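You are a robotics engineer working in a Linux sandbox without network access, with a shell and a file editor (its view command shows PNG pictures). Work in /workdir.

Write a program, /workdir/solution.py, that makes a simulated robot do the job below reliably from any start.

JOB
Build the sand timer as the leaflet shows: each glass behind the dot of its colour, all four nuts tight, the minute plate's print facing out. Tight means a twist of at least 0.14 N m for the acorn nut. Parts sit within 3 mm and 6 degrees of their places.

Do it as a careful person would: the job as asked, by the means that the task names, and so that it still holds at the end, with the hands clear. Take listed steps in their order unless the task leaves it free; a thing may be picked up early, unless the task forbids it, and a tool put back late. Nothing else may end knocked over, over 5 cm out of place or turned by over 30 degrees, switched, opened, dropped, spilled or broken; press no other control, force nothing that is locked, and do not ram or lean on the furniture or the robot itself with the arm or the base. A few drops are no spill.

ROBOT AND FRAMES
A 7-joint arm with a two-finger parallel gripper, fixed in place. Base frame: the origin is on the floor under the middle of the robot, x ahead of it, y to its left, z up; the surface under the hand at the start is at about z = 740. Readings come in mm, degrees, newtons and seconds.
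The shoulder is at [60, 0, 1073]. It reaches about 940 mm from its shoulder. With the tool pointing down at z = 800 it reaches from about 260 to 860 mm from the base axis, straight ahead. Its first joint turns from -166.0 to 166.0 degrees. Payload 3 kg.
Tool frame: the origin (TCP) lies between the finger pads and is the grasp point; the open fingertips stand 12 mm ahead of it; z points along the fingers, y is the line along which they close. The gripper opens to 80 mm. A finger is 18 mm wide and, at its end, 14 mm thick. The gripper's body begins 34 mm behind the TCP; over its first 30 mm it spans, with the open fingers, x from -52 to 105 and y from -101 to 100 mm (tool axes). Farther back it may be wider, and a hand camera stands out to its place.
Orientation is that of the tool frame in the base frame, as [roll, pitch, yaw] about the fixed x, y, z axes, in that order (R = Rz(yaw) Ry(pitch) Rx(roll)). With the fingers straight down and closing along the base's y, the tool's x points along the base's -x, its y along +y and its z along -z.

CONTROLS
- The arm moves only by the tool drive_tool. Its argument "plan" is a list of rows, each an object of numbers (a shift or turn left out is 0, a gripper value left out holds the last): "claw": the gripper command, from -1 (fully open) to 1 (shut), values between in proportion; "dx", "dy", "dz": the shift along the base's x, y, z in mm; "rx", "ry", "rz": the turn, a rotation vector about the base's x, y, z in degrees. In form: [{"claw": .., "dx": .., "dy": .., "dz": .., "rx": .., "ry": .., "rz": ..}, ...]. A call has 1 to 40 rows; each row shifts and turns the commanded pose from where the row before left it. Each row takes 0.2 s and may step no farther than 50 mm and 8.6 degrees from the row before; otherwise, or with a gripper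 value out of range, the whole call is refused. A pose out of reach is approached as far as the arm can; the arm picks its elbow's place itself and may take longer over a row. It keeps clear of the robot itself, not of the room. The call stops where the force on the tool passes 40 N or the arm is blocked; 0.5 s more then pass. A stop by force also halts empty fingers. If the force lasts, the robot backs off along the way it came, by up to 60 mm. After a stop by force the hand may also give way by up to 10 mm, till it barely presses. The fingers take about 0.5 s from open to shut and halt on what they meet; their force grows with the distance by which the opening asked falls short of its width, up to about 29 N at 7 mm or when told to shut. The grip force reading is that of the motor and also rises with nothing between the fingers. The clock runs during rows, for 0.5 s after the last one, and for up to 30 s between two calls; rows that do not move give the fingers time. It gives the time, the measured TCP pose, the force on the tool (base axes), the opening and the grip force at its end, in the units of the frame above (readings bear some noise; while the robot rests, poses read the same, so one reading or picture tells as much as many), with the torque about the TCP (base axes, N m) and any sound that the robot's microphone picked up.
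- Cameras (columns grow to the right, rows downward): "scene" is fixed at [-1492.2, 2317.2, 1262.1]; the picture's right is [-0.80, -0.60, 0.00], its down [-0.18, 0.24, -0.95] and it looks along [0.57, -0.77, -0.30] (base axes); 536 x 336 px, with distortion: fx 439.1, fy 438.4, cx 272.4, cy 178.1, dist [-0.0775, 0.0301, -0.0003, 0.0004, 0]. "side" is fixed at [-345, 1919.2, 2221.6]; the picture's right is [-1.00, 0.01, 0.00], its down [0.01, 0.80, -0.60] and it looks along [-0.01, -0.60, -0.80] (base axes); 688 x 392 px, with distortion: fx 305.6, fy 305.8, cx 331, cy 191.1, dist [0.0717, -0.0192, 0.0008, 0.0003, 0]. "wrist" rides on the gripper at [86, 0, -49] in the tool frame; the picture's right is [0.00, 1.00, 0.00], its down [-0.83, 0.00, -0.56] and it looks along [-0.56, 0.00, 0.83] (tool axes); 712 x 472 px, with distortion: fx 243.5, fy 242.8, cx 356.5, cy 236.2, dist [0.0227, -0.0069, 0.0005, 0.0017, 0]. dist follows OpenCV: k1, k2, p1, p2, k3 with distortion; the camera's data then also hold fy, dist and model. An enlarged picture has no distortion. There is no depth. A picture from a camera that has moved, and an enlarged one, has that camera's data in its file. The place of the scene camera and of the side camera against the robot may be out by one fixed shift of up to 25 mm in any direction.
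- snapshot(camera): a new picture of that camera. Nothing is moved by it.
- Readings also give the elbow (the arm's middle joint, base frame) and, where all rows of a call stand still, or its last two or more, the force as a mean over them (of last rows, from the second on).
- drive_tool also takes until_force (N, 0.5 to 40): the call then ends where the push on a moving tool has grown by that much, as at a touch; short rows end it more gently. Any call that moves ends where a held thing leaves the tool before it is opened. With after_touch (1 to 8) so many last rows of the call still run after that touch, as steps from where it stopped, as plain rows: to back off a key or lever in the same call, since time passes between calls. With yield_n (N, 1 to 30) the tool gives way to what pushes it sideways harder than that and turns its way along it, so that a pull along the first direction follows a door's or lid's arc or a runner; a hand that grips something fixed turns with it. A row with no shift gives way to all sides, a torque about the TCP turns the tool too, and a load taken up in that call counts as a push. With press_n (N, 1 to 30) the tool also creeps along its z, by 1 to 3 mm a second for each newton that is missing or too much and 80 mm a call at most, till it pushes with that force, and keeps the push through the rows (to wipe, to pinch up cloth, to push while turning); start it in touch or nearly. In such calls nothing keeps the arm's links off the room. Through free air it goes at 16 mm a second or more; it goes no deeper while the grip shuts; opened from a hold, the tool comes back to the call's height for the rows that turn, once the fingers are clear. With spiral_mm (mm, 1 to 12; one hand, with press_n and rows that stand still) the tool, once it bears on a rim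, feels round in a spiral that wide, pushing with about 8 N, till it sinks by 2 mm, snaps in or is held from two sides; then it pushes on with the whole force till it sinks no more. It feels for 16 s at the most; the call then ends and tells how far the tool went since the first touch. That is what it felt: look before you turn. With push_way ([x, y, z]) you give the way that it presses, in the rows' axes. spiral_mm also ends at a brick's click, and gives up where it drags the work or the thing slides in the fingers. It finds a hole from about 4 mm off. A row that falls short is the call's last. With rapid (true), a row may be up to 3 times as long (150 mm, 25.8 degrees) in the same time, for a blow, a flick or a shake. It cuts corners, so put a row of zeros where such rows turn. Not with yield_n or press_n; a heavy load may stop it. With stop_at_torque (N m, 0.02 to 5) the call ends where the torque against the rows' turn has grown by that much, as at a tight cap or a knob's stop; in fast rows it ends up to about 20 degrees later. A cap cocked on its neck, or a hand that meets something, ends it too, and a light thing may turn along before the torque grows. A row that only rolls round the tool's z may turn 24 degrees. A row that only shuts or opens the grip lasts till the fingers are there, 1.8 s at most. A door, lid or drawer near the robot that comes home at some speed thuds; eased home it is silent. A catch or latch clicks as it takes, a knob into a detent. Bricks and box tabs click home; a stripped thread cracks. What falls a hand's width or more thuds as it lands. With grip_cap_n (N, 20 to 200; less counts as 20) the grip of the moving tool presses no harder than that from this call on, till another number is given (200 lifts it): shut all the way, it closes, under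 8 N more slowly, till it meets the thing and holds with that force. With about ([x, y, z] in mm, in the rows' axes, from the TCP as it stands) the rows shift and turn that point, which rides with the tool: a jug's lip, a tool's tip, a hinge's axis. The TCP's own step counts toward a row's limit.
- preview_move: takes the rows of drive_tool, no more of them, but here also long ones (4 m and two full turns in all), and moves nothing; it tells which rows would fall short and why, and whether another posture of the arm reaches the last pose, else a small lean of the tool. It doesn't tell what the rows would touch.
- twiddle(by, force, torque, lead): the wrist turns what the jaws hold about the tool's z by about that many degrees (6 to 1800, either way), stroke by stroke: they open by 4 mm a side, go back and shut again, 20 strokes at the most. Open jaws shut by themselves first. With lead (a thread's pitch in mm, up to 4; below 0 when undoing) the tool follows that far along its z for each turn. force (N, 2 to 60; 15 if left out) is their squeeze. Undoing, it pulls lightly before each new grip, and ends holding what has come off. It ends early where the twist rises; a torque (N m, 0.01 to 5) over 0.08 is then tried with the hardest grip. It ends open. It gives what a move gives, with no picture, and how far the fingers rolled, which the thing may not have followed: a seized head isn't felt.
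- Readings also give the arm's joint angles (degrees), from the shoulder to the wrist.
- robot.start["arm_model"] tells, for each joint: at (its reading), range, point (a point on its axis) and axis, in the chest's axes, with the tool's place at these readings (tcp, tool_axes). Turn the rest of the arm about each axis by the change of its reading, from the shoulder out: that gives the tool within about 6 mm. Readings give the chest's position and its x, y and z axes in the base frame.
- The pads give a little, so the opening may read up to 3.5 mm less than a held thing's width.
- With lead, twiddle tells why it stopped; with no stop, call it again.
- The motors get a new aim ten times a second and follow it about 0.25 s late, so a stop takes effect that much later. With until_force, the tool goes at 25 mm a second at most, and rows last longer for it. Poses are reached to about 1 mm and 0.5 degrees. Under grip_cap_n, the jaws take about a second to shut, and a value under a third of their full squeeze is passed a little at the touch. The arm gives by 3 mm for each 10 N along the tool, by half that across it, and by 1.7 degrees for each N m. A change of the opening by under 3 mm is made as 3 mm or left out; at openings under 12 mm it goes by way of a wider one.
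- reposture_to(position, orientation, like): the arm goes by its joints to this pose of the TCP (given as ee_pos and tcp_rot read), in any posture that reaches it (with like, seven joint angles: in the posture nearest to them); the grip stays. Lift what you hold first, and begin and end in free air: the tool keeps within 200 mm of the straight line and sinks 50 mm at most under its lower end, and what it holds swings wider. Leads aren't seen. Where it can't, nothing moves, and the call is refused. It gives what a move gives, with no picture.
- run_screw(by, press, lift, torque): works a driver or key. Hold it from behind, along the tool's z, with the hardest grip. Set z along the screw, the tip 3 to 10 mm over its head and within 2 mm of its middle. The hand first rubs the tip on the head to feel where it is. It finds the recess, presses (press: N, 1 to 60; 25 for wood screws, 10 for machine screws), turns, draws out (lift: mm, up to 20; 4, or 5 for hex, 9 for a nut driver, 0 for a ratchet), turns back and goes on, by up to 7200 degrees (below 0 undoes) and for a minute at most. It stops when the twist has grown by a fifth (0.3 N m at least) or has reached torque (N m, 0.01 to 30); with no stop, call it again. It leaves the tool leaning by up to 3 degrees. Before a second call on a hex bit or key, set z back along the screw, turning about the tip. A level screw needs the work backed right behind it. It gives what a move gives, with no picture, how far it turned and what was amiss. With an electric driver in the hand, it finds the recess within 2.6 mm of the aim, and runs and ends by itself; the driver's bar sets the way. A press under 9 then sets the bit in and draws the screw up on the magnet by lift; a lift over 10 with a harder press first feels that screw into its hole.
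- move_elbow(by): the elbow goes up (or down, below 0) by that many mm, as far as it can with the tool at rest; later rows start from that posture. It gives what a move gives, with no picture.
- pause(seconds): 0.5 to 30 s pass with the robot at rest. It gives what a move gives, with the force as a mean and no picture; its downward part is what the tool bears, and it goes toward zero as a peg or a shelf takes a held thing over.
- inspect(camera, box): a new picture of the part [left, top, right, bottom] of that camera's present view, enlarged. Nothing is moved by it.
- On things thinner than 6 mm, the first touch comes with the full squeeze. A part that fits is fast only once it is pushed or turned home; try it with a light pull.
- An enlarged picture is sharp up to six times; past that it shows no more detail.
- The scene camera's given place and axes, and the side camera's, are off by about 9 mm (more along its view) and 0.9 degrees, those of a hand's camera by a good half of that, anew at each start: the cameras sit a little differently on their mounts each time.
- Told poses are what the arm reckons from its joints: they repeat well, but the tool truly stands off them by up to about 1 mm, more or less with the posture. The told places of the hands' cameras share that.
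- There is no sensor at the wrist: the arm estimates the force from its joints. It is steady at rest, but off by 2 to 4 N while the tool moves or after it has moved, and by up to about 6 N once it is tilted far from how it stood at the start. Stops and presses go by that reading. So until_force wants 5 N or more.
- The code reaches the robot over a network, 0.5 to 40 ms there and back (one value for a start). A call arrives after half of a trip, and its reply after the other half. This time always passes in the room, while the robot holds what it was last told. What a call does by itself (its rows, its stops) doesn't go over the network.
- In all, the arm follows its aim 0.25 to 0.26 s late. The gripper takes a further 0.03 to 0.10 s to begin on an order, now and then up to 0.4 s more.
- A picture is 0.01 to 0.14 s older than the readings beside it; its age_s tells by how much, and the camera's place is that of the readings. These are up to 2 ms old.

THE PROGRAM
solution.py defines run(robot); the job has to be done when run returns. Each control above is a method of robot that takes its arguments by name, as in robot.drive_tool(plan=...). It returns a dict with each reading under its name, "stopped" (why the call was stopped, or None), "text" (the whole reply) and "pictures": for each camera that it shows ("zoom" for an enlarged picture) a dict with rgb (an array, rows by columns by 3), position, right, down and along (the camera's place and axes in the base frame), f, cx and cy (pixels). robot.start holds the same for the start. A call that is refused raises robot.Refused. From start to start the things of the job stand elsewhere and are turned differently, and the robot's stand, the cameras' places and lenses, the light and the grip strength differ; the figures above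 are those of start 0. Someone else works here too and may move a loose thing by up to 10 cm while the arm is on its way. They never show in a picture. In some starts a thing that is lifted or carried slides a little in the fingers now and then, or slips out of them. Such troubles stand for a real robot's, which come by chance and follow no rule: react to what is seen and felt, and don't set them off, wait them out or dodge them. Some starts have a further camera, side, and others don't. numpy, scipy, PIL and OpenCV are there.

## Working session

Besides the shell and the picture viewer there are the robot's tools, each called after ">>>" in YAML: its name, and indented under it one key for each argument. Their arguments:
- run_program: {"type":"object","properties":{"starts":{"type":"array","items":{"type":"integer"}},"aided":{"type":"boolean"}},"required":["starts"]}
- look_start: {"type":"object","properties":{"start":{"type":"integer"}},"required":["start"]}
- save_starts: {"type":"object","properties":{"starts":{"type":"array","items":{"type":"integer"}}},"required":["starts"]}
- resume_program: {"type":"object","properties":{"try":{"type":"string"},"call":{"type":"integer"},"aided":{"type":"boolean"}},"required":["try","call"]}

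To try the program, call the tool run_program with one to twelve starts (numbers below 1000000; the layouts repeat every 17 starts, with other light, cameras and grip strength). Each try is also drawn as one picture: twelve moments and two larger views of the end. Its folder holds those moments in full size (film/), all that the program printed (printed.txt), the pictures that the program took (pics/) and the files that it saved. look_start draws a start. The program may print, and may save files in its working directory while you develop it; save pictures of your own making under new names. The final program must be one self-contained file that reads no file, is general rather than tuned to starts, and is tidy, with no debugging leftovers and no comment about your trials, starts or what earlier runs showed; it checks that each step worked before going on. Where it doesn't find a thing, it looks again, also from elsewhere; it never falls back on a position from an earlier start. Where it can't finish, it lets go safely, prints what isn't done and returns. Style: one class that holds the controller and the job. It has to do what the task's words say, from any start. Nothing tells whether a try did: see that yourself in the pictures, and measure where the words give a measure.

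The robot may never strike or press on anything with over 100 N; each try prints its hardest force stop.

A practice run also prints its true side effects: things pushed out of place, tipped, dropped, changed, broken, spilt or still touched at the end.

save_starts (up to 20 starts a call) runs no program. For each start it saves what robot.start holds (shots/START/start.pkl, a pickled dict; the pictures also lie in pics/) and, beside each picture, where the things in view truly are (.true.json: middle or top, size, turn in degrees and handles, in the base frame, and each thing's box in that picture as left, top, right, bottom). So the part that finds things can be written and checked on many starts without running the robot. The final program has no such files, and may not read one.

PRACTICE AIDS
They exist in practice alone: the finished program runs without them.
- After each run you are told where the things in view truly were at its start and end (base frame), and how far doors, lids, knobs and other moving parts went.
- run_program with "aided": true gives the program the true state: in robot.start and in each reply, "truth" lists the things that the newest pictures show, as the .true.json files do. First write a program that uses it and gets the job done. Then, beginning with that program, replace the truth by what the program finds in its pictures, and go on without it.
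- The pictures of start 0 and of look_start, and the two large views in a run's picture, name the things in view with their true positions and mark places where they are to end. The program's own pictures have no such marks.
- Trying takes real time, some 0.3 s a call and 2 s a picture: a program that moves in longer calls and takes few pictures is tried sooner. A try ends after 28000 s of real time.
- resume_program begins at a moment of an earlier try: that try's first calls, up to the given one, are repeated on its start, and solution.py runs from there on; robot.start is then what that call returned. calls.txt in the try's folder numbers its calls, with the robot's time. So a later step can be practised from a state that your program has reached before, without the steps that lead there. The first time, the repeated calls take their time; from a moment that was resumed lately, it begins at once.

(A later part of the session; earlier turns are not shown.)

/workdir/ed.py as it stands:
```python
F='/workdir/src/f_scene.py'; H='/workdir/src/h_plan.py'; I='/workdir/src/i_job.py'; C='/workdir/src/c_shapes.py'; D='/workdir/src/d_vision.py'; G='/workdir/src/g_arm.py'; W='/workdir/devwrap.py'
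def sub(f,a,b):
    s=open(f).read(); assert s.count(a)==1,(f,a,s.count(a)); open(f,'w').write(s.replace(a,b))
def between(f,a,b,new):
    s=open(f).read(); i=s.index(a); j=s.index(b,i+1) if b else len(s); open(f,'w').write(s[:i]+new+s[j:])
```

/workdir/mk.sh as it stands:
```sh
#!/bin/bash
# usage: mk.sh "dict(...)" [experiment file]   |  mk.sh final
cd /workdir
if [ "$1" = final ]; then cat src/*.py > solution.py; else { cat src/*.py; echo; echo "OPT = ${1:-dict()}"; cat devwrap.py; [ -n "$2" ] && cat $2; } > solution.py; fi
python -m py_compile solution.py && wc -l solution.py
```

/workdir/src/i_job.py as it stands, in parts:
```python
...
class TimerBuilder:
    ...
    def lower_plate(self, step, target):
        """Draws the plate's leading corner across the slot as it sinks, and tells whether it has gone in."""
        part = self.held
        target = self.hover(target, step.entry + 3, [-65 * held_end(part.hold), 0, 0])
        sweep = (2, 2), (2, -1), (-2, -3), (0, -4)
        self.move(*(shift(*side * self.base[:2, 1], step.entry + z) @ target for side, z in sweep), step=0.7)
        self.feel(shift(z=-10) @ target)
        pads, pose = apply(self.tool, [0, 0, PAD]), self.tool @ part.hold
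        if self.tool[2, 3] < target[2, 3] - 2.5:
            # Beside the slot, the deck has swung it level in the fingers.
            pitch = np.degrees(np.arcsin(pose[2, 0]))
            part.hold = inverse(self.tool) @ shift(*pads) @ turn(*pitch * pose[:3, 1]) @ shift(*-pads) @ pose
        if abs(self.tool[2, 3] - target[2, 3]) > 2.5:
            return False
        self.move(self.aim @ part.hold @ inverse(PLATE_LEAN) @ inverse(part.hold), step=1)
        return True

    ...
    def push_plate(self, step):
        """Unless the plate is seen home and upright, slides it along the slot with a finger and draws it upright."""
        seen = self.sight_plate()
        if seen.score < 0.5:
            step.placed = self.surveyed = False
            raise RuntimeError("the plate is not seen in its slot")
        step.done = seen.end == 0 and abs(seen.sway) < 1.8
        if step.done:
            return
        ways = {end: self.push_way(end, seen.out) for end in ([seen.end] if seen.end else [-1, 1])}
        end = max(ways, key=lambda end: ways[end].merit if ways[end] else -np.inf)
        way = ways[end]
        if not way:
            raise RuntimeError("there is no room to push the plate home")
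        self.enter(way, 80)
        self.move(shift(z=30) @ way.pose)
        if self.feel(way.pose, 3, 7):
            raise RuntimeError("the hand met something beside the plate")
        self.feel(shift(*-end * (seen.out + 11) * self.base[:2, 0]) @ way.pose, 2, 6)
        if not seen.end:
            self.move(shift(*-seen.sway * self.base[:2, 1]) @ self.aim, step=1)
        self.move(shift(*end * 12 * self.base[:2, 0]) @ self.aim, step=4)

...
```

>>> run_program:
  starts: [137,139,144,145]
  aided: true

```text
start 137: the program ran to its end; ended at 317 s after 222 calls; force stops 0; side effects: none; picture: runs/021_start137/film.png
truly, at the start (base frame, mm): timer base middle [646.0, 38.0, 808.0], turned -99.0 degrees; cork seat middle [446.0, 65.0, 750.0], turned -165.0 degrees; blue sand glass middle [686.0, 285.0, 793.0], turned 75.0 degrees; steel cap middle [534.0, 192.0, 753.0], turned -13.0 degrees; cork seat middle [458.0, 446.0, 750.0], turned 51.0 degrees; yellow sand glass middle [668.0, 217.0, 793.0], turned 75.0 degrees; steel cap middle [698.0, 462.0, 753.0], turned -86.0 degrees; cork seat middle [500.0, 258.0, 750.0], turned -62.0 degrees; red sand glass middle [705.0, 353.0, 793.0], turned 75.0 degrees; steel cap middle [826.0, 343.0, 753.0], turned -173.0 degrees; spindle middle [747.0, -236.0, 796.0], turned 87.0 degrees; spindle middle [744.0, -296.0, 796.0], turned 87.0 degrees; spindle middle [740.0, -356.0, 796.0], turned 87.0 degrees; spindle middle [737.0, -416.0, 796.0], turned 87.0 degrees; timer top middle [650.0, -353.0, 764.0], turned 90.0 degrees; minute plate middle [763.0, 72.0, 761.0], turned -86.0 degrees
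truly, at the end (base frame, mm): timer base middle [646.0, 38.0, 808.0], turned -99.0 degrees; cork seat middle [446.0, 65.0, 750.0], turned -165.0 degrees; blue sand glass middle [686.0, 285.0, 793.0], turned 75.0 degrees; steel cap middle [534.0, 192.0, 753.0], turned -13.0 degrees; cork seat middle [458.0, 446.0, 750.0], turned 51.0 degrees; yellow sand glass middle [668.0, 217.0, 793.0], turned 75.0 degrees; steel cap middle [698.0, 462.0, 753.0], turned -86.0 degrees; cork seat middle [500.0, 258.0, 750.0], turned -62.0 degrees; red sand glass middle [705.0, 353.0, 793.0], turned 75.0 degrees; steel cap middle [826.0, 343.0, 753.0], turned -173.0 degrees; spindle middle [747.0, -236.0, 796.0], turned 87.0 degrees; spindle middle [744.0, -296.0, 796.0], turned 87.0 degrees; spindle middle [740.0, -356.0, 796.0], turned 87.0 degrees; spindle middle [737.0, -416.0, 796.0], turned 87.0 degrees; timer top middle [650.0, -353.0, 764.0], turned 90.0 degrees; minute plate middle [602.0, 45.0, 770.0], turned -99.0 degrees
The sand timer is built.
done 19/19 sim 317 real 444 cpu 42

start 139: the program ran to its end; ended at 309 s after 214 calls; force stops 0; side effects: none; picture: runs/021_start139/film.png
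truly, at the start (base frame, mm): timer base middle [519.0, 35.0, 808.0], turned -15.0 degrees; cork seat middle [634.0, 387.0, 750.0], turned 111.0 degrees; blue sand glass middle [752.0, 327.0, 793.0], turned 88.0 degrees; steel cap middle [567.0, 282.0, 753.0], turned 61.0 degrees; cork seat middle [442.0, 184.0, 750.0], turned 61.0 degrees; yellow sand glass middle [750.0, 257.0, 793.0], turned 88.0 degrees; steel cap middle [507.0, 404.0, 753.0], turned 117.0 degrees; cork seat middle [512.0, 263.0, 750.0], turned 122.0 degrees; red sand glass middle [754.0, 397.0, 793.0], turned 88.0 degrees; steel cap middle [628.0, 194.0, 753.0], turned -142.0 degrees; spindle middle [791.0, -101.0, 796.0], turned 90.0 degrees; spindle middle [791.0, -161.0, 796.0], turned 90.0 degrees; spindle middle [790.0, -221.0, 796.0], turned 90.0 degrees; spindle middle [790.0, -281.0, 796.0], turned 90.0 degrees; timer top middle [713.0, -191.0, 764.0], turned -90.0 degrees; minute plate middle [759.0, 82.0, 761.0], turned -103.0 degrees
truly, at the end (base frame, mm): timer base middle [518.0, 35.0, 808.0], turned -15.0 degrees; cork seat middle [634.0, 387.0, 750.0], turned 111.0 degrees; blue sand glass middle [752.0, 327.0, 793.0], turned 88.0 degrees; steel cap middle [567.0, 282.0, 753.0], turned 61.0 degrees; cork seat middle [442.0, 184.0, 750.0], turned 61.0 degrees; yellow sand glass middle [750.0, 257.0, 793.0], turned 88.0 degrees; steel cap middle [507.0, 404.0, 753.0], turned 117.0 degrees; cork seat middle [512.0, 263.0, 750.0], turned 122.0 degrees; red sand glass middle [754.0, 397.0, 793.0], turned 88.0 degrees; steel cap middle [628.0, 194.0, 753.0], turned -142.0 degrees; spindle middle [791.0, -101.0, 796.0], turned 90.0 degrees; spindle middle [791.0, -161.0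, 796.0], turned 90.0 degrees; spindle middle [790.0, -221.0, 796.0], turned 90.0 degrees; spindle middle [790.0, -281.0, 796.0], turned 90.0 degrees; timer top middle [713.0, -191.0, 764.0], turned -90.0 degrees; minute plate middle [506.0, -9.0, 770.0], turned -15.0 degrees
The sand timer is built.
done 19/19 sim 309 real 428 cpu 44

start 144: the program ran to its end; ended at 316 s after 227 calls; force stops 0; side effects: none; picture: runs/021_start144/film.png
truly, at the start (base frame, mm): timer base middle [605.0, 2.0, 808.0], turned -81.0 degrees; cork seat middle [613.0, 169.0, 750.0], turned 146.0 degrees; blue sand glass middle [783.0, 324.0, 793.0], turned 89.0 degrees; steel cap middle [496.0, 342.0, 753.0], turned -21.0 degrees; cork seat middle [759.0, 51.0, 750.0], turned -26.0 degrees; yellow sand glass middle [783.0, 254.0, 793.0], turned 89.0 degrees; steel cap middle [399.0, 317.0, 753.0], turned 25.0 degrees; cork seat middle [452.0, -68.0, 750.0], turned 112.0 degrees; red sand glass middle [600.0, 486.0, 787.0], turned -178.0 degrees; steel cap middle [710.0, 162.0, 753.0], turned -126.0 degrees; spindle middle [719.0, -222.0, 796.0], turned 108.0 degrees; spindle middle [737.0, -279.0, 796.0], turned 108.0 degrees; spindle middle [756.0, -336.0, 796.0], turned 108.0 degrees; spindle middle [775.0, -393.0, 796.0], turned 108.0 degrees; timer top middle [702.0, -418.0, 760.0], turned -72.0 degrees; minute plate middle [747.0, -60.0, 761.0], turned -86.0 degrees
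truly, at the end (base frame, mm): timer base middle [605.0, 2.0, 808.0], turned -81.0 degrees; cork seat middle [613.0, 169.0, 750.0], turned 146.0 degrees; blue sand glass middle [783.0, 324.0, 793.0], turned 89.0 degrees; steel cap middle [496.0, 342.0, 753.0], turned -21.0 degrees; cork seat middle [759.0, 51.0, 750.0], turned -26.0 degrees; yellow sand glass middle [783.0, 254.0, 793.0], turned 89.0 degrees; steel cap middle [399.0, 317.0, 753.0], turned 25.0 degrees; cork seat middle [452.0, -68.0, 750.0], turned 112.0 degrees; red sand glass middle [600.0, 486.0, 787.0], turned -178.0 degrees; steel cap middle [710.0, 162.0, 753.0], turned -126.0 degrees; spindle middle [719.0, -222.0, 796.0], turned 108.0 degrees; spindle middle [737.0, -279.0, 796.0], turned 108.0 degrees; timer top middle [702.0, -418.0, 760.0], turned -72.0 degrees; minute plate middle [561.0, -5.0, 770.0], turned -80.0 degrees; acorn nut middle [504.0, -208.0, 754.0], turned 84.0 degrees; acorn nut middle [538.0, -278.0, 754.0], turned 59.0 degrees
The sand timer is built.
done 19/19 sim 315 real 429 cpu 41

start 145: the program ran to its end; ended at 341 s after 233 calls; force stops 0; side effects: none; picture: runs/021_start145/film.png
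truly, at the start (base frame, mm): timer base middle [656.0, -17.0, 808.0], turned -95.0 degrees; cork seat middle [603.0, 155.0, 750.0], turned -39.0 degrees; blue sand glass middle [731.0, 256.0, 793.0], turned 125.0 degrees; steel cap middle [440.0, 118.0, 753.0], turned 158.0 degrees; cork seat middle [518.0, 230.0, 750.0], turned -119.0 degrees; yellow sand glass middle [771.0, 198.0, 793.0], turned 125.0 degrees; steel cap middle [504.0, 129.0, 753.0], turned 45.0 degrees; cork seat middle [523.0, -18.0, 750.0], turned -31.0 degrees; red sand glass middle [691.0, 314.0, 793.0], turned 125.0 degrees; steel cap middle [479.0, 282.0, 753.0], turned -9.0 degrees; spindle middle [751.0, -224.0, 796.0], turned 95.0 degrees; spindle middle [756.0, -283.0, 796.0], turned 95.0 degrees; spindle middle [761.0, -343.0, 796.0], turned 95.0 degrees; spindle middle [766.0, -403.0, 796.0], turned 95.0 degrees; timer top middle [681.0, -320.0, 764.0], turned -85.0 degrees; minute plate middle [764.0, -69.0, 761.0], turned -96.0 degrees
truly, at the end (base frame, mm): timer base middle [656.0, -17.0, 808.0], turned -95.0 degrees; cork seat middle [603.0, 155.0, 750.0], turned -39.0 degrees; blue sand glass middle [731.0, 256.0, 793.0], turned 125.0 degrees; steel cap middle [440.0, 118.0, 753.0], turned 158.0 degrees; cork seat middle [518.0, 230.0, 750.0], turned -119.0 degrees; yellow sand glass middle [771.0, 198.0, 793.0], turned 125.0 degrees; steel cap middle [504.0, 129.0, 753.0], turned 45.0 degrees; cork seat middle [523.0, -18.0, 750.0], turned -31.0 degrees; red sand glass middle [691.0, 314.0, 793.0], turned 125.0 degrees; steel cap middle [479.0, 282.0, 753.0], turned -9.0 degrees; spindle middle [355.0, 285.0, 788.0], turned 134.0 degrees; spindle middle [756.0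, -283.0, 796.0], turned 95.0 degrees; spindle middle [761.0, -343.0, 796.0], turned 95.0 degrees; spindle middle [766.0, -403.0, 796.0], turned 95.0 degrees; timer top middle [681.0, -320.0, 764.0], turned -85.0 degrees; minute plate middle [611.0, -13.0, 770.0], turned -95.0 degrees
The sand timer is built.
done 19/19 sim 341 real 519 cpu 115
```

```bash
cd /workdir; for d in runs/021_*; do echo == $d; grep -A140 'INSTALL' $d/log.txt | grep 'feel True\|check\|TROUB\|delib' | cut -c1-130; done
```

```text
== runs/021_start137
  83  100.0   feel True short by [-0.4 -0.8 -4.6] [ 0.1 -0.1  0.1] F [-0.5, -2.6, 0.2]
  91  112.1   feel True short by [ 0.3  0.8 -8.9] [ 0.2 -0.  -0.2] F [0.1, -2.0, 0.1]
  99  120.4   check plate 0.85 -1 51 sway -0.4 TRUE-est [ 6.8 47.4  6.2] yaw -98.0 tilt 6
 111  145.0   check plate 0.98 0 0 sway 0.1 TRUE-est [-0.3 -1.5  0.1] yaw -98.0 tilt 0
 112  147.0 deliberate lean 3.5
 116  149.1   check plate 0.97 0 0 sway -0.0 TRUE-est [-0.6 -1.3  0.1] yaw -98.0 tilt 0
 122  160.3   feel True short by [ 0.   1.7 -0.2] [ 0.  0. -0.] F [-0.7, -4.1, -1.4]
 129  168.7   check plate 0.94 0 0 sway -3.1 TRUE-est [-1.6 -0.5  0. ] yaw -99.0 tilt 6
 135  183.3   check plate 0.94 0 0 sway -3.0 TRUE-est [-1.3 -0.4  0. ] yaw -99.0 tilt 6
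 148  202.5   check plate 0.98 0 0 sway 0.2 TRUE-est [-0.5 -0.4  0.2] yaw -98.0 tilt 1
 148  202.5 deliberate lean -3.5
 153  206.6   check plate 0.97 0 0 sway 0.1 TRUE-est [-0.5 -0.5  0.3] yaw -98.0 tilt 1
 166  225.8   check plate 0.97 0 0 sway 2.9 TRUE-est [ 0.6 -0.4  0.3] yaw -99.0 tilt 6
 172  240.4   check plate 0.96 0 0 sway 2.8 TRUE-est [ 0.5 -0.5  0.3] yaw -99.0 tilt 6
 178  251.7   feel True short by [ 0.3  1.9 -0.4] [ 0.2 -0.   0.1] F [-1.2, -4.0, -1.4]
 185  259.7   check plate 0.99 0 0 sway -0.4 TRUE-est [-0.4 -0.5 -0. ] yaw -99.0 tilt 0
 185  259.7 deliberate lean 3.5
 190  263.8   check plate 0.98 0 0 sway -0.4 TRUE-est [-0.3 -0.6  0.2] yaw -99.0 tilt 0
 203  283.3   check plate 0.91 0 0 sway -3.2 TRUE-est [-1.4 -0.3  0. ] yaw -99.0 tilt 6
 209  298.0   check plate 0.94 0 0 sway -3.2 TRUE-est [-1.4 -0.4  0.1] yaw -99.0 tilt 6
 222  317.3   check plate 0.98 0 0 sway 0.4 TRUE-est [-0.5 -0.6 -0. ] yaw -99.0 tilt 1
== runs/021_start139
  83  103.4   feel True short by [-0.2  0.5 -8.8] [-0.1 -0.3 -0.1] F [-0.7, -1.7, 1.2]
  91  112.6   check plate 0.97 1 48 sway -0.2 TRUE-est [ 46.1 -13.    6. ] yaw -15.0 tilt 6
  97  128.7   feel True short by [-1.8  1.3 -0.5] [ 0.   0.1 -0. ] F [1.7, -1.1, -1.2]
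 103  135.5   check plate 0.92 0 0 sway -0.0 TRUE-est [-0.7 -1.  -0.1] yaw -15.0 tilt 0
 104  137.6 deliberate lean 3.5
 108  139.7   check plate 0.92 0 0 sway 0.0 TRUE-est [-0.7 -1.  -0.1] yaw -15.0 tilt 0
 114  151.1   feel True short by [-2.   0.7 -0.3] [-0.1 -0.1  0.1] F [1.8, -0.4, -0.4]
 121  159.5   check plate 0.96 0 0 sway -3.1 TRUE-est [-0.7 -2.  -0.2] yaw -15.0 tilt 6
 127  174.2   check plate 0.93 0 0 sway -3.2 TRUE-est [-0.8 -2.1 -0.1] yaw -15.0 tilt 6
 140  193.7   check plate 0.89 0 0 sway -0.1 TRUE-est [-0.9 -1.2 -0.2] yaw -15.0 tilt 0
 140  193.7 deliberate lean -3.5
 145  197.8   check plate 0.91 0 0 sway -0.1 TRUE-est [-0.7 -1.  -0.2] yaw -15.0 tilt 0
 158  217.2   check plate 0.94 0 0 sway 3.1 TRUE-est [ 0.3  1.1 -0. ] yaw -15.0 tilt 6
 164  231.8   check plate 0.94 0 0 sway 3.2 TRUE-est [0.4 1.1 0. ] yaw -15.0 tilt 6
 177  251.2   check plate 0.91 0 0 sway 0.4 TRUE-est [-0.6  0.1 -0.1] yaw -15.0 tilt 1
 177  251.2 deliberate lean 3.5
 182  255.4   check plate 0.91 0 0 sway 0.3 TRUE-est [-0.6  0.1  0. ] yaw -15.0 tilt 1
 195  274.8   check plate 0.94 0 0 sway -2.9 TRUE-est [-0.5 -1.8  0.1] yaw -15.0 tilt 6
 201  289.5   check plate 0.94 0 0 sway -2.9 TRUE-est [-0.8 -1.9 -0.2] yaw -15.0 tilt 6
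 214  308.9   check plate 0.90 0 0 sway -0.1 TRUE-est [-0.8 -1.  -0.1] yaw -15.0 tilt 0
== runs/021_start144
  83   99.6   feel True short by [ 0.1  0.3 -9.5] [-0.5  0.1 -0.1] F [2.9, 1.0, 1.4]
  91  109.5   check plate 0.99 1 48 sway -0.5 TRUE-est [  7.  -48.    5.9] yaw -81.0 tilt 6
 103  131.3   check plate 0.98 0 0 sway -3.3 TRUE-est [-1.  -0.1 -0.3] yaw -81.0 tilt 6
 116  149.6   check plate 0.96 0 0 sway 0.5 TRUE-est [ 0.2 -0.1 -0. ] yaw -80.0 tilt 1
 117  151.7 deliberate lean 3.5
 121  153.8   check plate 0.97 0 0 sway 0.3 TRUE-est [ 0.  -0.1 -0.1] yaw -80.0 tilt 1
 134  172.1   check plate 0.98 0 0 sway -3.2 TRUE-est [-0.8 -0.1 -0.2] yaw -81.0 tilt 6
 140  186.8   check plate 0.97 0 0 sway -3.3 TRUE-est [-0.9 -0.1 -0.4] yaw -81.0 tilt 6
 153  205.0   check plate 0.95 0 0 sway -0.1 TRUE-est [ 0.3 -0.1  0. ] yaw -81.0 tilt 1
 153  205.0 deliberate lean -3.5
 158  209.1   check plate 0.94 0 0 sway -0.8 TRUE-est [-0.2 -0.  -0.2] yaw -81.0 tilt 1
 171  227.3   check plate 0.97 0 0 sway 3.0 TRUE-est [ 1.1 -0.1  0. ] yaw -81.0 tilt 6
 177  241.9   check plate 0.98 0 0 sway 3.3 TRUE-est [ 1.4 -0.1  0.2] yaw -81.0 tilt 6
 190  260.1   check plate 0.94 0 0 sway -0.4 TRUE-est [ 0.1 -0.1 -0.1] yaw -81.0 tilt 0
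 190  260.1 deliberate lean 3.5
 195  264.2   check plate 0.96 0 0 sway -0.4 TRUE-est [-0.1 -0.1  0.1] yaw -81.0 tilt 0
 208  282.4   check plate 0.95 0 0 sway -3.4 TRUE-est [-1.1 -0.1 -0.1] yaw -81.0 tilt 6
 214  297.1   check plate 0.95 0 0 sway -3.3 TRUE-est [-1.   0.  -0.3] yaw -81.0 tilt 6
 227  315.4   check plate 0.96 0 0 sway -0.1 TRUE-est [ 0.  -0.1 -0.3] yaw -80.0 tilt 0
== runs/021_start145
 102  136.0   feel True short by [-0.1  0.5 -8.9] [-0.2  0.  -0. ] F [0.4, 0.1, -0.1]
 110  146.7   check plate 0.97 1 51 sway -0.3 TRUE-est [ -4.1 -48.6   6.3] yaw -95.0 tilt 6
 122  169.4   check plate 0.97 0 0 sway 0.1 TRUE-est [-0.1  0.6  0.4] yaw -95.0 tilt 0
 123  171.4 deliberate lean 3.5
 127  173.5   check plate 0.97 0 0 sway 0.2 TRUE-est [-0.1  0.6  0.4] yaw -95.0 tilt 0
 140  192.9   check plate 0.92 0 0 sway -3.2 TRUE-est [-1.3  0.7  0.3] yaw -95.0 tilt 6
 146  207.5   check plate 0.93 0 0 sway -3.1 TRUE-est [-1.2  0.7  0.3] yaw -95.0 tilt 6
 159  226.9   check plate 0.97 0 0 sway -0.0 TRUE-est [-0.1  0.6  0.3] yaw -95.0 tilt 0
 159  226.9 deliberate lean -3.5
 164  231.2   check plate 0.96 0 0 sway -0.1 TRUE-est [-0.1  0.5  0.2] yaw -95.0 tilt 0
 177  250.7   check plate 0.98 0 0 sway 3.0 TRUE-est [1.  0.6 0.2] yaw -95.0 tilt 6
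 183  265.4   check plate 0.98 0 0 sway 3.0 TRUE-est [0.9 0.5 0.4] yaw -95.0 tilt 6
 196  284.4   check plate 0.98 0 0 sway 1.6 TRUE-est [0.8 0.5 0.3] yaw -95.0 tilt 4
 196  284.4 deliberate lean 3.5
 201  288.5   check plate 0.98 0 0 sway 1.8 TRUE-est [0.9 0.5 0.3] yaw -95.0 tilt 4
 214  307.5   check plate 0.95 0 0 sway -2.3 TRUE-est [-1.   0.3  0.4] yaw -95.0 tilt 5
 220  322.2   check plate 0.94 0 0 sway -2.5 TRUE-est [-1.   0.4  0.4] yaw -95.0 tilt 5
 233  341.2   check plate 0.98 0 0 sway -0.8 TRUE-est [-0.2  0.4  0.3] yaw -95.0 tilt 2
```

```bash
cd /workdir; python - <<'E'
from ed import *
sub(I,'abs(seen.sway) < 1.8','abs(seen.sway) < 1.5')
sub(I,'''        if self.tool[2, 3] < target[2, 3] - 2.5:
            # Beside''','''        if self.tool[2, 3] < target[2, 3] - 3.4:
            # Beside''')
sub(I,'''        if abs(self.tool[2, 3] - target[2, 3]) > 2.5:
            return False''','''        if not -3.4 < self.tool[2, 3] - target[2, 3] < 2.5:
            return False''')
E
for d in runs/017_*; do echo == $d; grep -n -B7 -A3 'slipped' $d/log.txt | cut -c1-220; cat $d/printed.txt | tail -5; done; ls runs/017_start18 | grep -v '^v\|^o\|^ck'
```

```text
== runs/017_start18
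147- 229  269.2 -- cpu 1.3
148- 230  271.3 TAKE cap steel [697.1 461.4 753.4] upright tilt [0. 0.] merit -3
149- 233  277.1   sight cap match 0.92 d [-0.3 -0.8  0.   0.   0.   0. ] TRUE-est [ 1.2  1.4 -0.4] yaw -86.0 tilt 0
150- 235  278.8   sight cap match 0.97 d [0.1 0.5 0.  0.  0.  0. ] TRUE-est [ 1.1  0.9 -0.4] yaw -86.0 tilt 0
151- 237  281.5   feel False short by [ 0.1  0.5 -0.5] [ 0.1 -0.   0.2] F [-0.2, -0.4, -1.9]
152- 238  282.5   grip 0 -> 25.7 27.7
153- 240  285.0    drive_tool pos [696.8, 460.9, 935.1] F [-1.0, 1.0, -2.7] gap 0.0 stopped in row 5: the held thing left the tool; the commanded pose is  []
154: 240  285.0 TROUBLE the cap has slipped out of the fingers
155- 240  285.0 -- cpu 0.7
156- 242  288.1   grip 0 -> 0.0 17.0
157- 278  310.1   base score 0.94 d [0.4 0.2 0.1] TRUE-est [ 0.4  0.2 -0.4] yaw -99.0 tilt 0
Trouble: the cap has slipped out of the fingers
Trouble: no cap was found
Trouble: no cap was found
Trouble: the cap is not where it was
done 8/19 sim 529 real 800 cpu 116
== runs/017_start20
315- 437  502.8   grip 0 -> 49.2 43.6
316- 439  506.4 -- cpu 0.8
317- 439  506.4 INSTALL top at [  0.   0. 118.] tilt [-0.  0.] merit -1
318- 442  511.5   base score 0.00 d [-12. -12.   0.] TRUE-est [12.3 11.7 -0.4] yaw -15.0 tilt 0
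319- 442  511.5 TROUBLE the base is not where it was
320- 442  511.5 -- cpu 0.1
321- 468  529.6    reposture_to pos [630.7, 201.7, 1001.3] F [1.7, -5.5, -2.0] gap 0.0 the held thing left the tool; the commanded pose is now the measured o []
322: 468  529.6 TROUBLE the top has slipped out of the fingers
323- 468  529.6 -- cpu 0.7
324- 469  530.3   grip 0 -> 0.0 31.6
325- 505  554.9   base score 0.93 d [-0.1 -0.4 -0.2] TRUE-est [ 0.4  0.1 -0.4] yaw -15.0 tilt 0
Trouble: the seat does not go in
Trouble: the base is not where it was
Trouble: the top has slipped out of the fingers
Trouble: the base is not where it was
done 13/19 sim 578 real 923 cpu 60
== runs/017_start28
Trouble: there is no way to fit a cap
Trouble: there is no way to fit a cap
Trouble: there is no way to fit a cap
Trouble: the base is not where it was
done 13/19 sim 606 real 966 cpu 81
== runs/017_start85
341- 525  603.4       nut yellow [ 595.2 -179.   751. ] 0.77 LYING
342- 525  603.4       plate ivory [751.9  11.1 760.9] 0.80 
343- 525  603.4 INSTALL top at [ -0.  -0. 118.] tilt [-0.1 -0. ] merit -0
344- 528  613.7   base score 0.02 d [-12. -12.   0.] TRUE-est [10.4 12.4 -0.4] yaw 169.0 tilt 0
345- 528  613.7 TROUBLE the base is not where it was
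346- 528  613.7 -- cpu 4.7
347- 548  628.2    reposture_to pos [509.3, 381.3, 1007.9] F [0.0, 0.3, 0.1] gap 0.0 the held thing left the tool; the commanded pose is now the measured o []
348: 548  628.2 TROUBLE the top has slipped out of the fingers
349- 548  628.2 -- cpu 0.6
Trouble: the base is not where it was
Trouble: the base is not where it was
Trouble: the base is not where it was
Trouble: the top has slipped out of the fingers
done 13/19 sim 628 real 1029 cpu 63
calls.txt
film
film.png
log.txt
pics
printed.txt
solution.py
```

```bash
cd /workdir; ./mk.sh "dict(troubles=4, save=True)"; df -h /workdir | tail -1; du -sh runs
```

```text
1963 solution.py
/dev/vda        252G  6.1G   76G   8% /
4.6G	runs
```

>>> run_program:
  starts: [153,155,157,158]
  aided: true

```text
start 153: the program ran to its end; ended at 1674 s after 832 calls; force stops 0; side effects: none; picture: runs/022_start153/film.png
truly, at the start (base frame, mm): timer base middle [591.0, -55.0, 808.0], turned 169.0 degrees; cork seat middle [575.0, 134.0, 750.0], turned 59.0 degrees; blue sand glass middle [705.0, 300.0, 793.0], turned 90.0 degrees; steel cap middle [424.0, 133.0, 753.0], turned -48.0 degrees; cork seat middle [870.0, 317.0, 750.0], turned 102.0 degrees; yellow sand glass middle [660.0, 74.0, 787.0], turned 147.0 degrees; steel cap middle [518.0, 261.0, 753.0], turned -25.0 degrees; cork seat middle [791.0, 323.0, 750.0], turned 147.0 degrees; red sand glass middle [705.0, 370.0, 793.0], turned 90.0 degrees; steel cap middle [498.0, 351.0, 753.0], turned -31.0 degrees; spindle middle [752.0, -257.0, 796.0], turned 86.0 degrees; spindle middle [748.0, -317.0, 796.0], turned 86.0 degrees; spindle middle [744.0, -376.0, 796.0], turned 86.0 degrees; spindle middle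 [740.0, -436.0, 796.0], turned 86.0 degrees; timer top middle [470.0, -298.0, 746.0], turned 94.0 degrees; minute plate middle [750.0, 11.0, 761.0], turned -104.0 degrees
truly, at the end (base frame, mm): timer base middle [558.0, -27.0, 808.0], turned 168.0 degrees; cork seat middle [511.0, -29.0, 764.0], turned -43.0 degrees; blue sand glass middle [601.0, -49.0, 807.0], turned 18.0 degrees; steel cap middle [601.0, -49.0, 856.0], turned -113.0 degrees; cork seat middle [556.0, -39.0, 764.0], turned -15.0 degrees; yellow sand glass middle [557.0, -40.0, 807.0], turned 128.0 degrees; steel cap middle [557.0, -40.0, 856.0], turned -65.0 degrees; cork seat middle [601.0, -49.0, 764.0], turned 153.0 degrees; red sand glass middle [511.0, -30.0, 807.0], turned 16.0 degrees; steel cap middle [511.0, -30.0, 856.0], turned -88.0 degrees; spindle middle [472.0, -50.0, 810.0], turned 110.0 degrees; spindle middle [640.0, -29.0, 810.0], turned 108.0 degrees; spindle middle [484.0, 5.0, 810.0], turned 157.0 degrees; spindle middle [628.0, -83.0, 810.0], turned 61.0 degrees; timer top middle [556.0, -39.0, 864.0], turned -12.0 degrees; minute plate middle [567.0, 17.0, 770.0], turned 168.0 degrees
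Trouble: the cap has slipped out of the fingers
Trouble: the nut has slipped out of the fingers
The sand timer is built.
done 19/19 sim 1674 real 3334 cpu 159

start 155: the program ran to its end; ended at 1527 s after 751 calls; force stops 0; side effects: none; picture: runs/022_start155/film.png
truly, at the start (base frame, mm): timer base middle [656.0, 33.0, 808.0], turned 73.0 degrees; cork seat middle [516.0, 79.0, 750.0], turned 98.0 degrees; blue sand glass middle [687.0, 297.0, 793.0], turned 86.0 degrees; steel cap middle [821.0, 290.0, 753.0], turned 11.0 degrees; cork seat middle [537.0, 353.0, 750.0], turned -41.0 degrees; yellow sand glass middle [681.0, 227.0, 793.0], turned 86.0 degrees; steel cap middle [439.0, 318.0, 753.0], turned -148.0 degrees; cork seat middle [417.0, 94.0, 750.0], turned 4.0 degrees; red sand glass middle [775.0, 475.0, 787.0], turned 25.0 degrees; steel cap middle [818.0, 406.0, 753.0], turned -161.0 degrees; spindle middle [781.0, -175.0, 796.0], turned 79.0 degrees; spindle middle [770.0, -234.0, 796.0], turned 79.0 degrees; spindle middle [758.0, -293.0, 796.0], turned 79.0 degrees; spindle middle [746.0, -352.0, 796.0], turned 79.0 degrees; timer top middle [473.0, -163.0, 746.0], turned 79.0 degrees; minute plate middle [780.0, 50.0, 761.0], turned -90.0 degrees
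truly, at the end (base frame, mm): timer base middle [624.0, 17.0, 808.0], turned 70.0 degrees; cork seat middle [628.0, 64.0, 764.0], turned -174.0 degrees; blue sand glass middle [598.0, -22.0, 807.0], turned 76.0 degrees; steel cap middle [628.0, 64.0, 856.0], turned 72.0 degrees; cork seat middle [598.0, -22.0, 764.0], turned -62.0 degrees; yellow sand glass middle [613.0, 21.0, 807.0], turned 86.0 degrees; steel cap middle [613.0, 21.0, 856.0], turned 173.0 degrees; cork seat middle [613.0, 21.0, 764.0], turned 15.0 degrees; red sand glass middle [627.0, 64.0, 807.0], turned 91.0 degrees; steel cap middle [598.0, -22.0, 856.0], turned 74.0 degrees; spindle middle [560.0, -45.0, 810.0], turned 89.0 degrees; spindle middle [613.0, 106.0, 810.0], turned 117.0 degrees; spindle middle [666.0, 87.0, 810.0], turned 130.0 degrees; spindle middle [612.0, -64.0, 810.0], turned 129.0 degrees; timer top middle [613.0, 21.0, 864.0], turned 70.0 degrees; minute plate middle [667.0, 3.0, 770.0], turned 71.0 degrees
Trouble: the seat is not where it was
The sand timer is built.
done 19/19 sim 1527 real 3035 cpu 129

start 157: the program ran to its end; ended at 1305 s after 705 calls; force stops 0; side effects: none; picture: runs/022_start157/film.png
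truly, at the start (base frame, mm): timer base middle [596.0, 95.0, 808.0], turned -90.0 degrees; cork seat middle [580.0, 275.0, 750.0], turned -3.0 degrees; blue sand glass middle [725.0, 271.0, 793.0], turned 99.0 degrees; steel cap middle [689.0, 461.0, 753.0], turned -18.0 degrees; cork seat middle [598.0, 514.0, 750.0], turned -179.0 degrees; yellow sand glass middle [735.0, 201.0, 793.0], turned 99.0 degrees; steel cap middle [610.0, 330.0, 753.0], turned -23.0 degrees; cork seat middle [471.0, 112.0, 750.0], turned -6.0 degrees; red sand glass middle [830.0, 437.0, 787.0], turned -12.0 degrees; steel cap middle [402.0, 216.0, 753.0], turned 45.0 degrees; spindle middle [758.0, -162.0, 796.0], turned 80.0 degrees; spindle middle [748.0, -221.0, 796.0], turned 80.0 degrees; spindle middle [738.0, -280.0, 796.0], turned 80.0 degrees; spindle middle [728.0, -339.0, 796.0], turned 80.0 degrees; timer top middle [639.0, -255.0, 764.0], turned 96.0 degrees; minute plate middle [742.0, 38.0, 761.0], turned -67.0 degrees
truly, at the end (base frame, mm): timer base middle [597.0, 94.0, 808.0], turned -91.0 degrees; blue sand glass middle [610.0, 140.0, 807.0], turned 107.0 degrees; cork seat middle [610.0, 140.0, 764.0], turned -1.0 degrees; yellow sand glass middle [609.0, 94.0, 807.0], turned 87.0 degrees; red sand glass middle [608.0, 49.0, 807.0], turned -128.0 degrees; spindle middle [638.0, 173.0, 810.0], turned 109.0 degrees; spindle middle [635.0, 14.0, 810.0], turned 139.0 degrees; spindle middle [582.0, 175.0, 810.0], turned 150.0 degrees; spindle middle [580.0, 15.0, 810.0], turned 109.0 degrees; timer top middle [608.0, 95.0, 864.0], turned 89.0 degrees; acorn nut middle [499.0, -480.0, 750.0], turned 54.0 degrees; peg board middle [691.0, -242.0, 760.0],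 turned -100.0 degrees
Trouble: the seat has slipped out of the fingers
Trouble: the nut has slipped out of the fingers
Trouble: the nut can no longer go in this way
Trouble: the nut has slipped out of the fingers
done 17/19 sim 1305 real 2498 cpu 114

start 158: the program ran to its end; ended at 1316 s after 735 calls; force stops 0; side effects: none; picture: runs/022_start158/film.png
truly, at the start (base frame, mm): timer base middle [587.0, 99.0, 808.0], turned 159.0 degrees; cork seat middle [728.0, 553.0, 750.0], turned 177.0 degrees; blue sand glass middle [634.0, 455.0, 793.0], turned 80.0 degrees; steel cap middle [526.0, 394.0, 753.0], turned -176.0 degrees; cork seat middle [751.0, 294.0, 750.0], turned -4.0 degrees; yellow sand glass middle [673.0, 234.0, 787.0], turned 53.0 degrees; steel cap middle [581.0, 278.0, 753.0], turned 100.0 degrees; cork seat middle [775.0, 468.0, 750.0], turned -93.0 degrees; red sand glass middle [646.0, 524.0, 793.0], turned 80.0 degrees; steel cap middle [477.0, 333.0, 753.0], turned 60.0 degrees; spindle middle [804.0, -136.0, 796.0], turned 94.0 degrees; spindle middle [809.0, -196.0, 796.0], turned 94.0 degrees; spindle middle [813.0, -256.0, 796.0], turned 94.0 degrees; spindle middle [818.0, -316.0, 796.0], turned 94.0 degrees; timer top middle [467.0, -255.0, 746.0], turned -76.0 degrees; minute plate middle [760.0, 120.0, 761.0], turned -85.0 degrees
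truly, at the end (base frame, mm): timer base middle [583.0, 97.0, 808.0], turned 159.0 degrees; cork seat middle [622.0, 70.0, 764.0], turned 176.0 degrees; blue sand glass middle [622.0, 70.0, 807.0], turned -11.0 degrees; steel cap middle [623.0, 70.0, 856.0], turned 93.0 degrees; cork seat middle [579.0, 86.0, 764.0], turned -25.0 degrees; yellow sand glass middle [579.0, 86.0, 807.0], turned 2.0 degrees; steel cap middle [579.0, 86.0, 856.0], turned 49.0 degrees; cork seat middle [536.0, 102.0, 764.0], turned 51.0 degrees; red sand glass middle [536.0, 102.0, 807.0], turned -21.0 degrees; steel cap middle [537.0, 102.0, 856.0], turned -20.0 degrees; spindle middle [495.0, 89.0, 810.0], turned 130.0 degrees; spindle middle [514.0, 141.0, 810.0], turned 162.0 degrees; spindle middle [663.0, 84.0, 810.0], turned 111.0 degrees; spindle middle [643.0, 32.0, 810.0], turned -160.0 degrees; timer top middle [580.0, 86.0, 864.0], turned -21.0 degrees; minute plate middle [760.0, 120.0, 761.0], turned -85.0 degrees
Trouble: the spindle has slipped out of the fingers
Trouble: the nut has slipped out of the fingers
Trouble: there is no way to fit a nut
Trouble: there is no way to fit a nut
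done 17/19 sim 1316 real 2507 cpu 166
```

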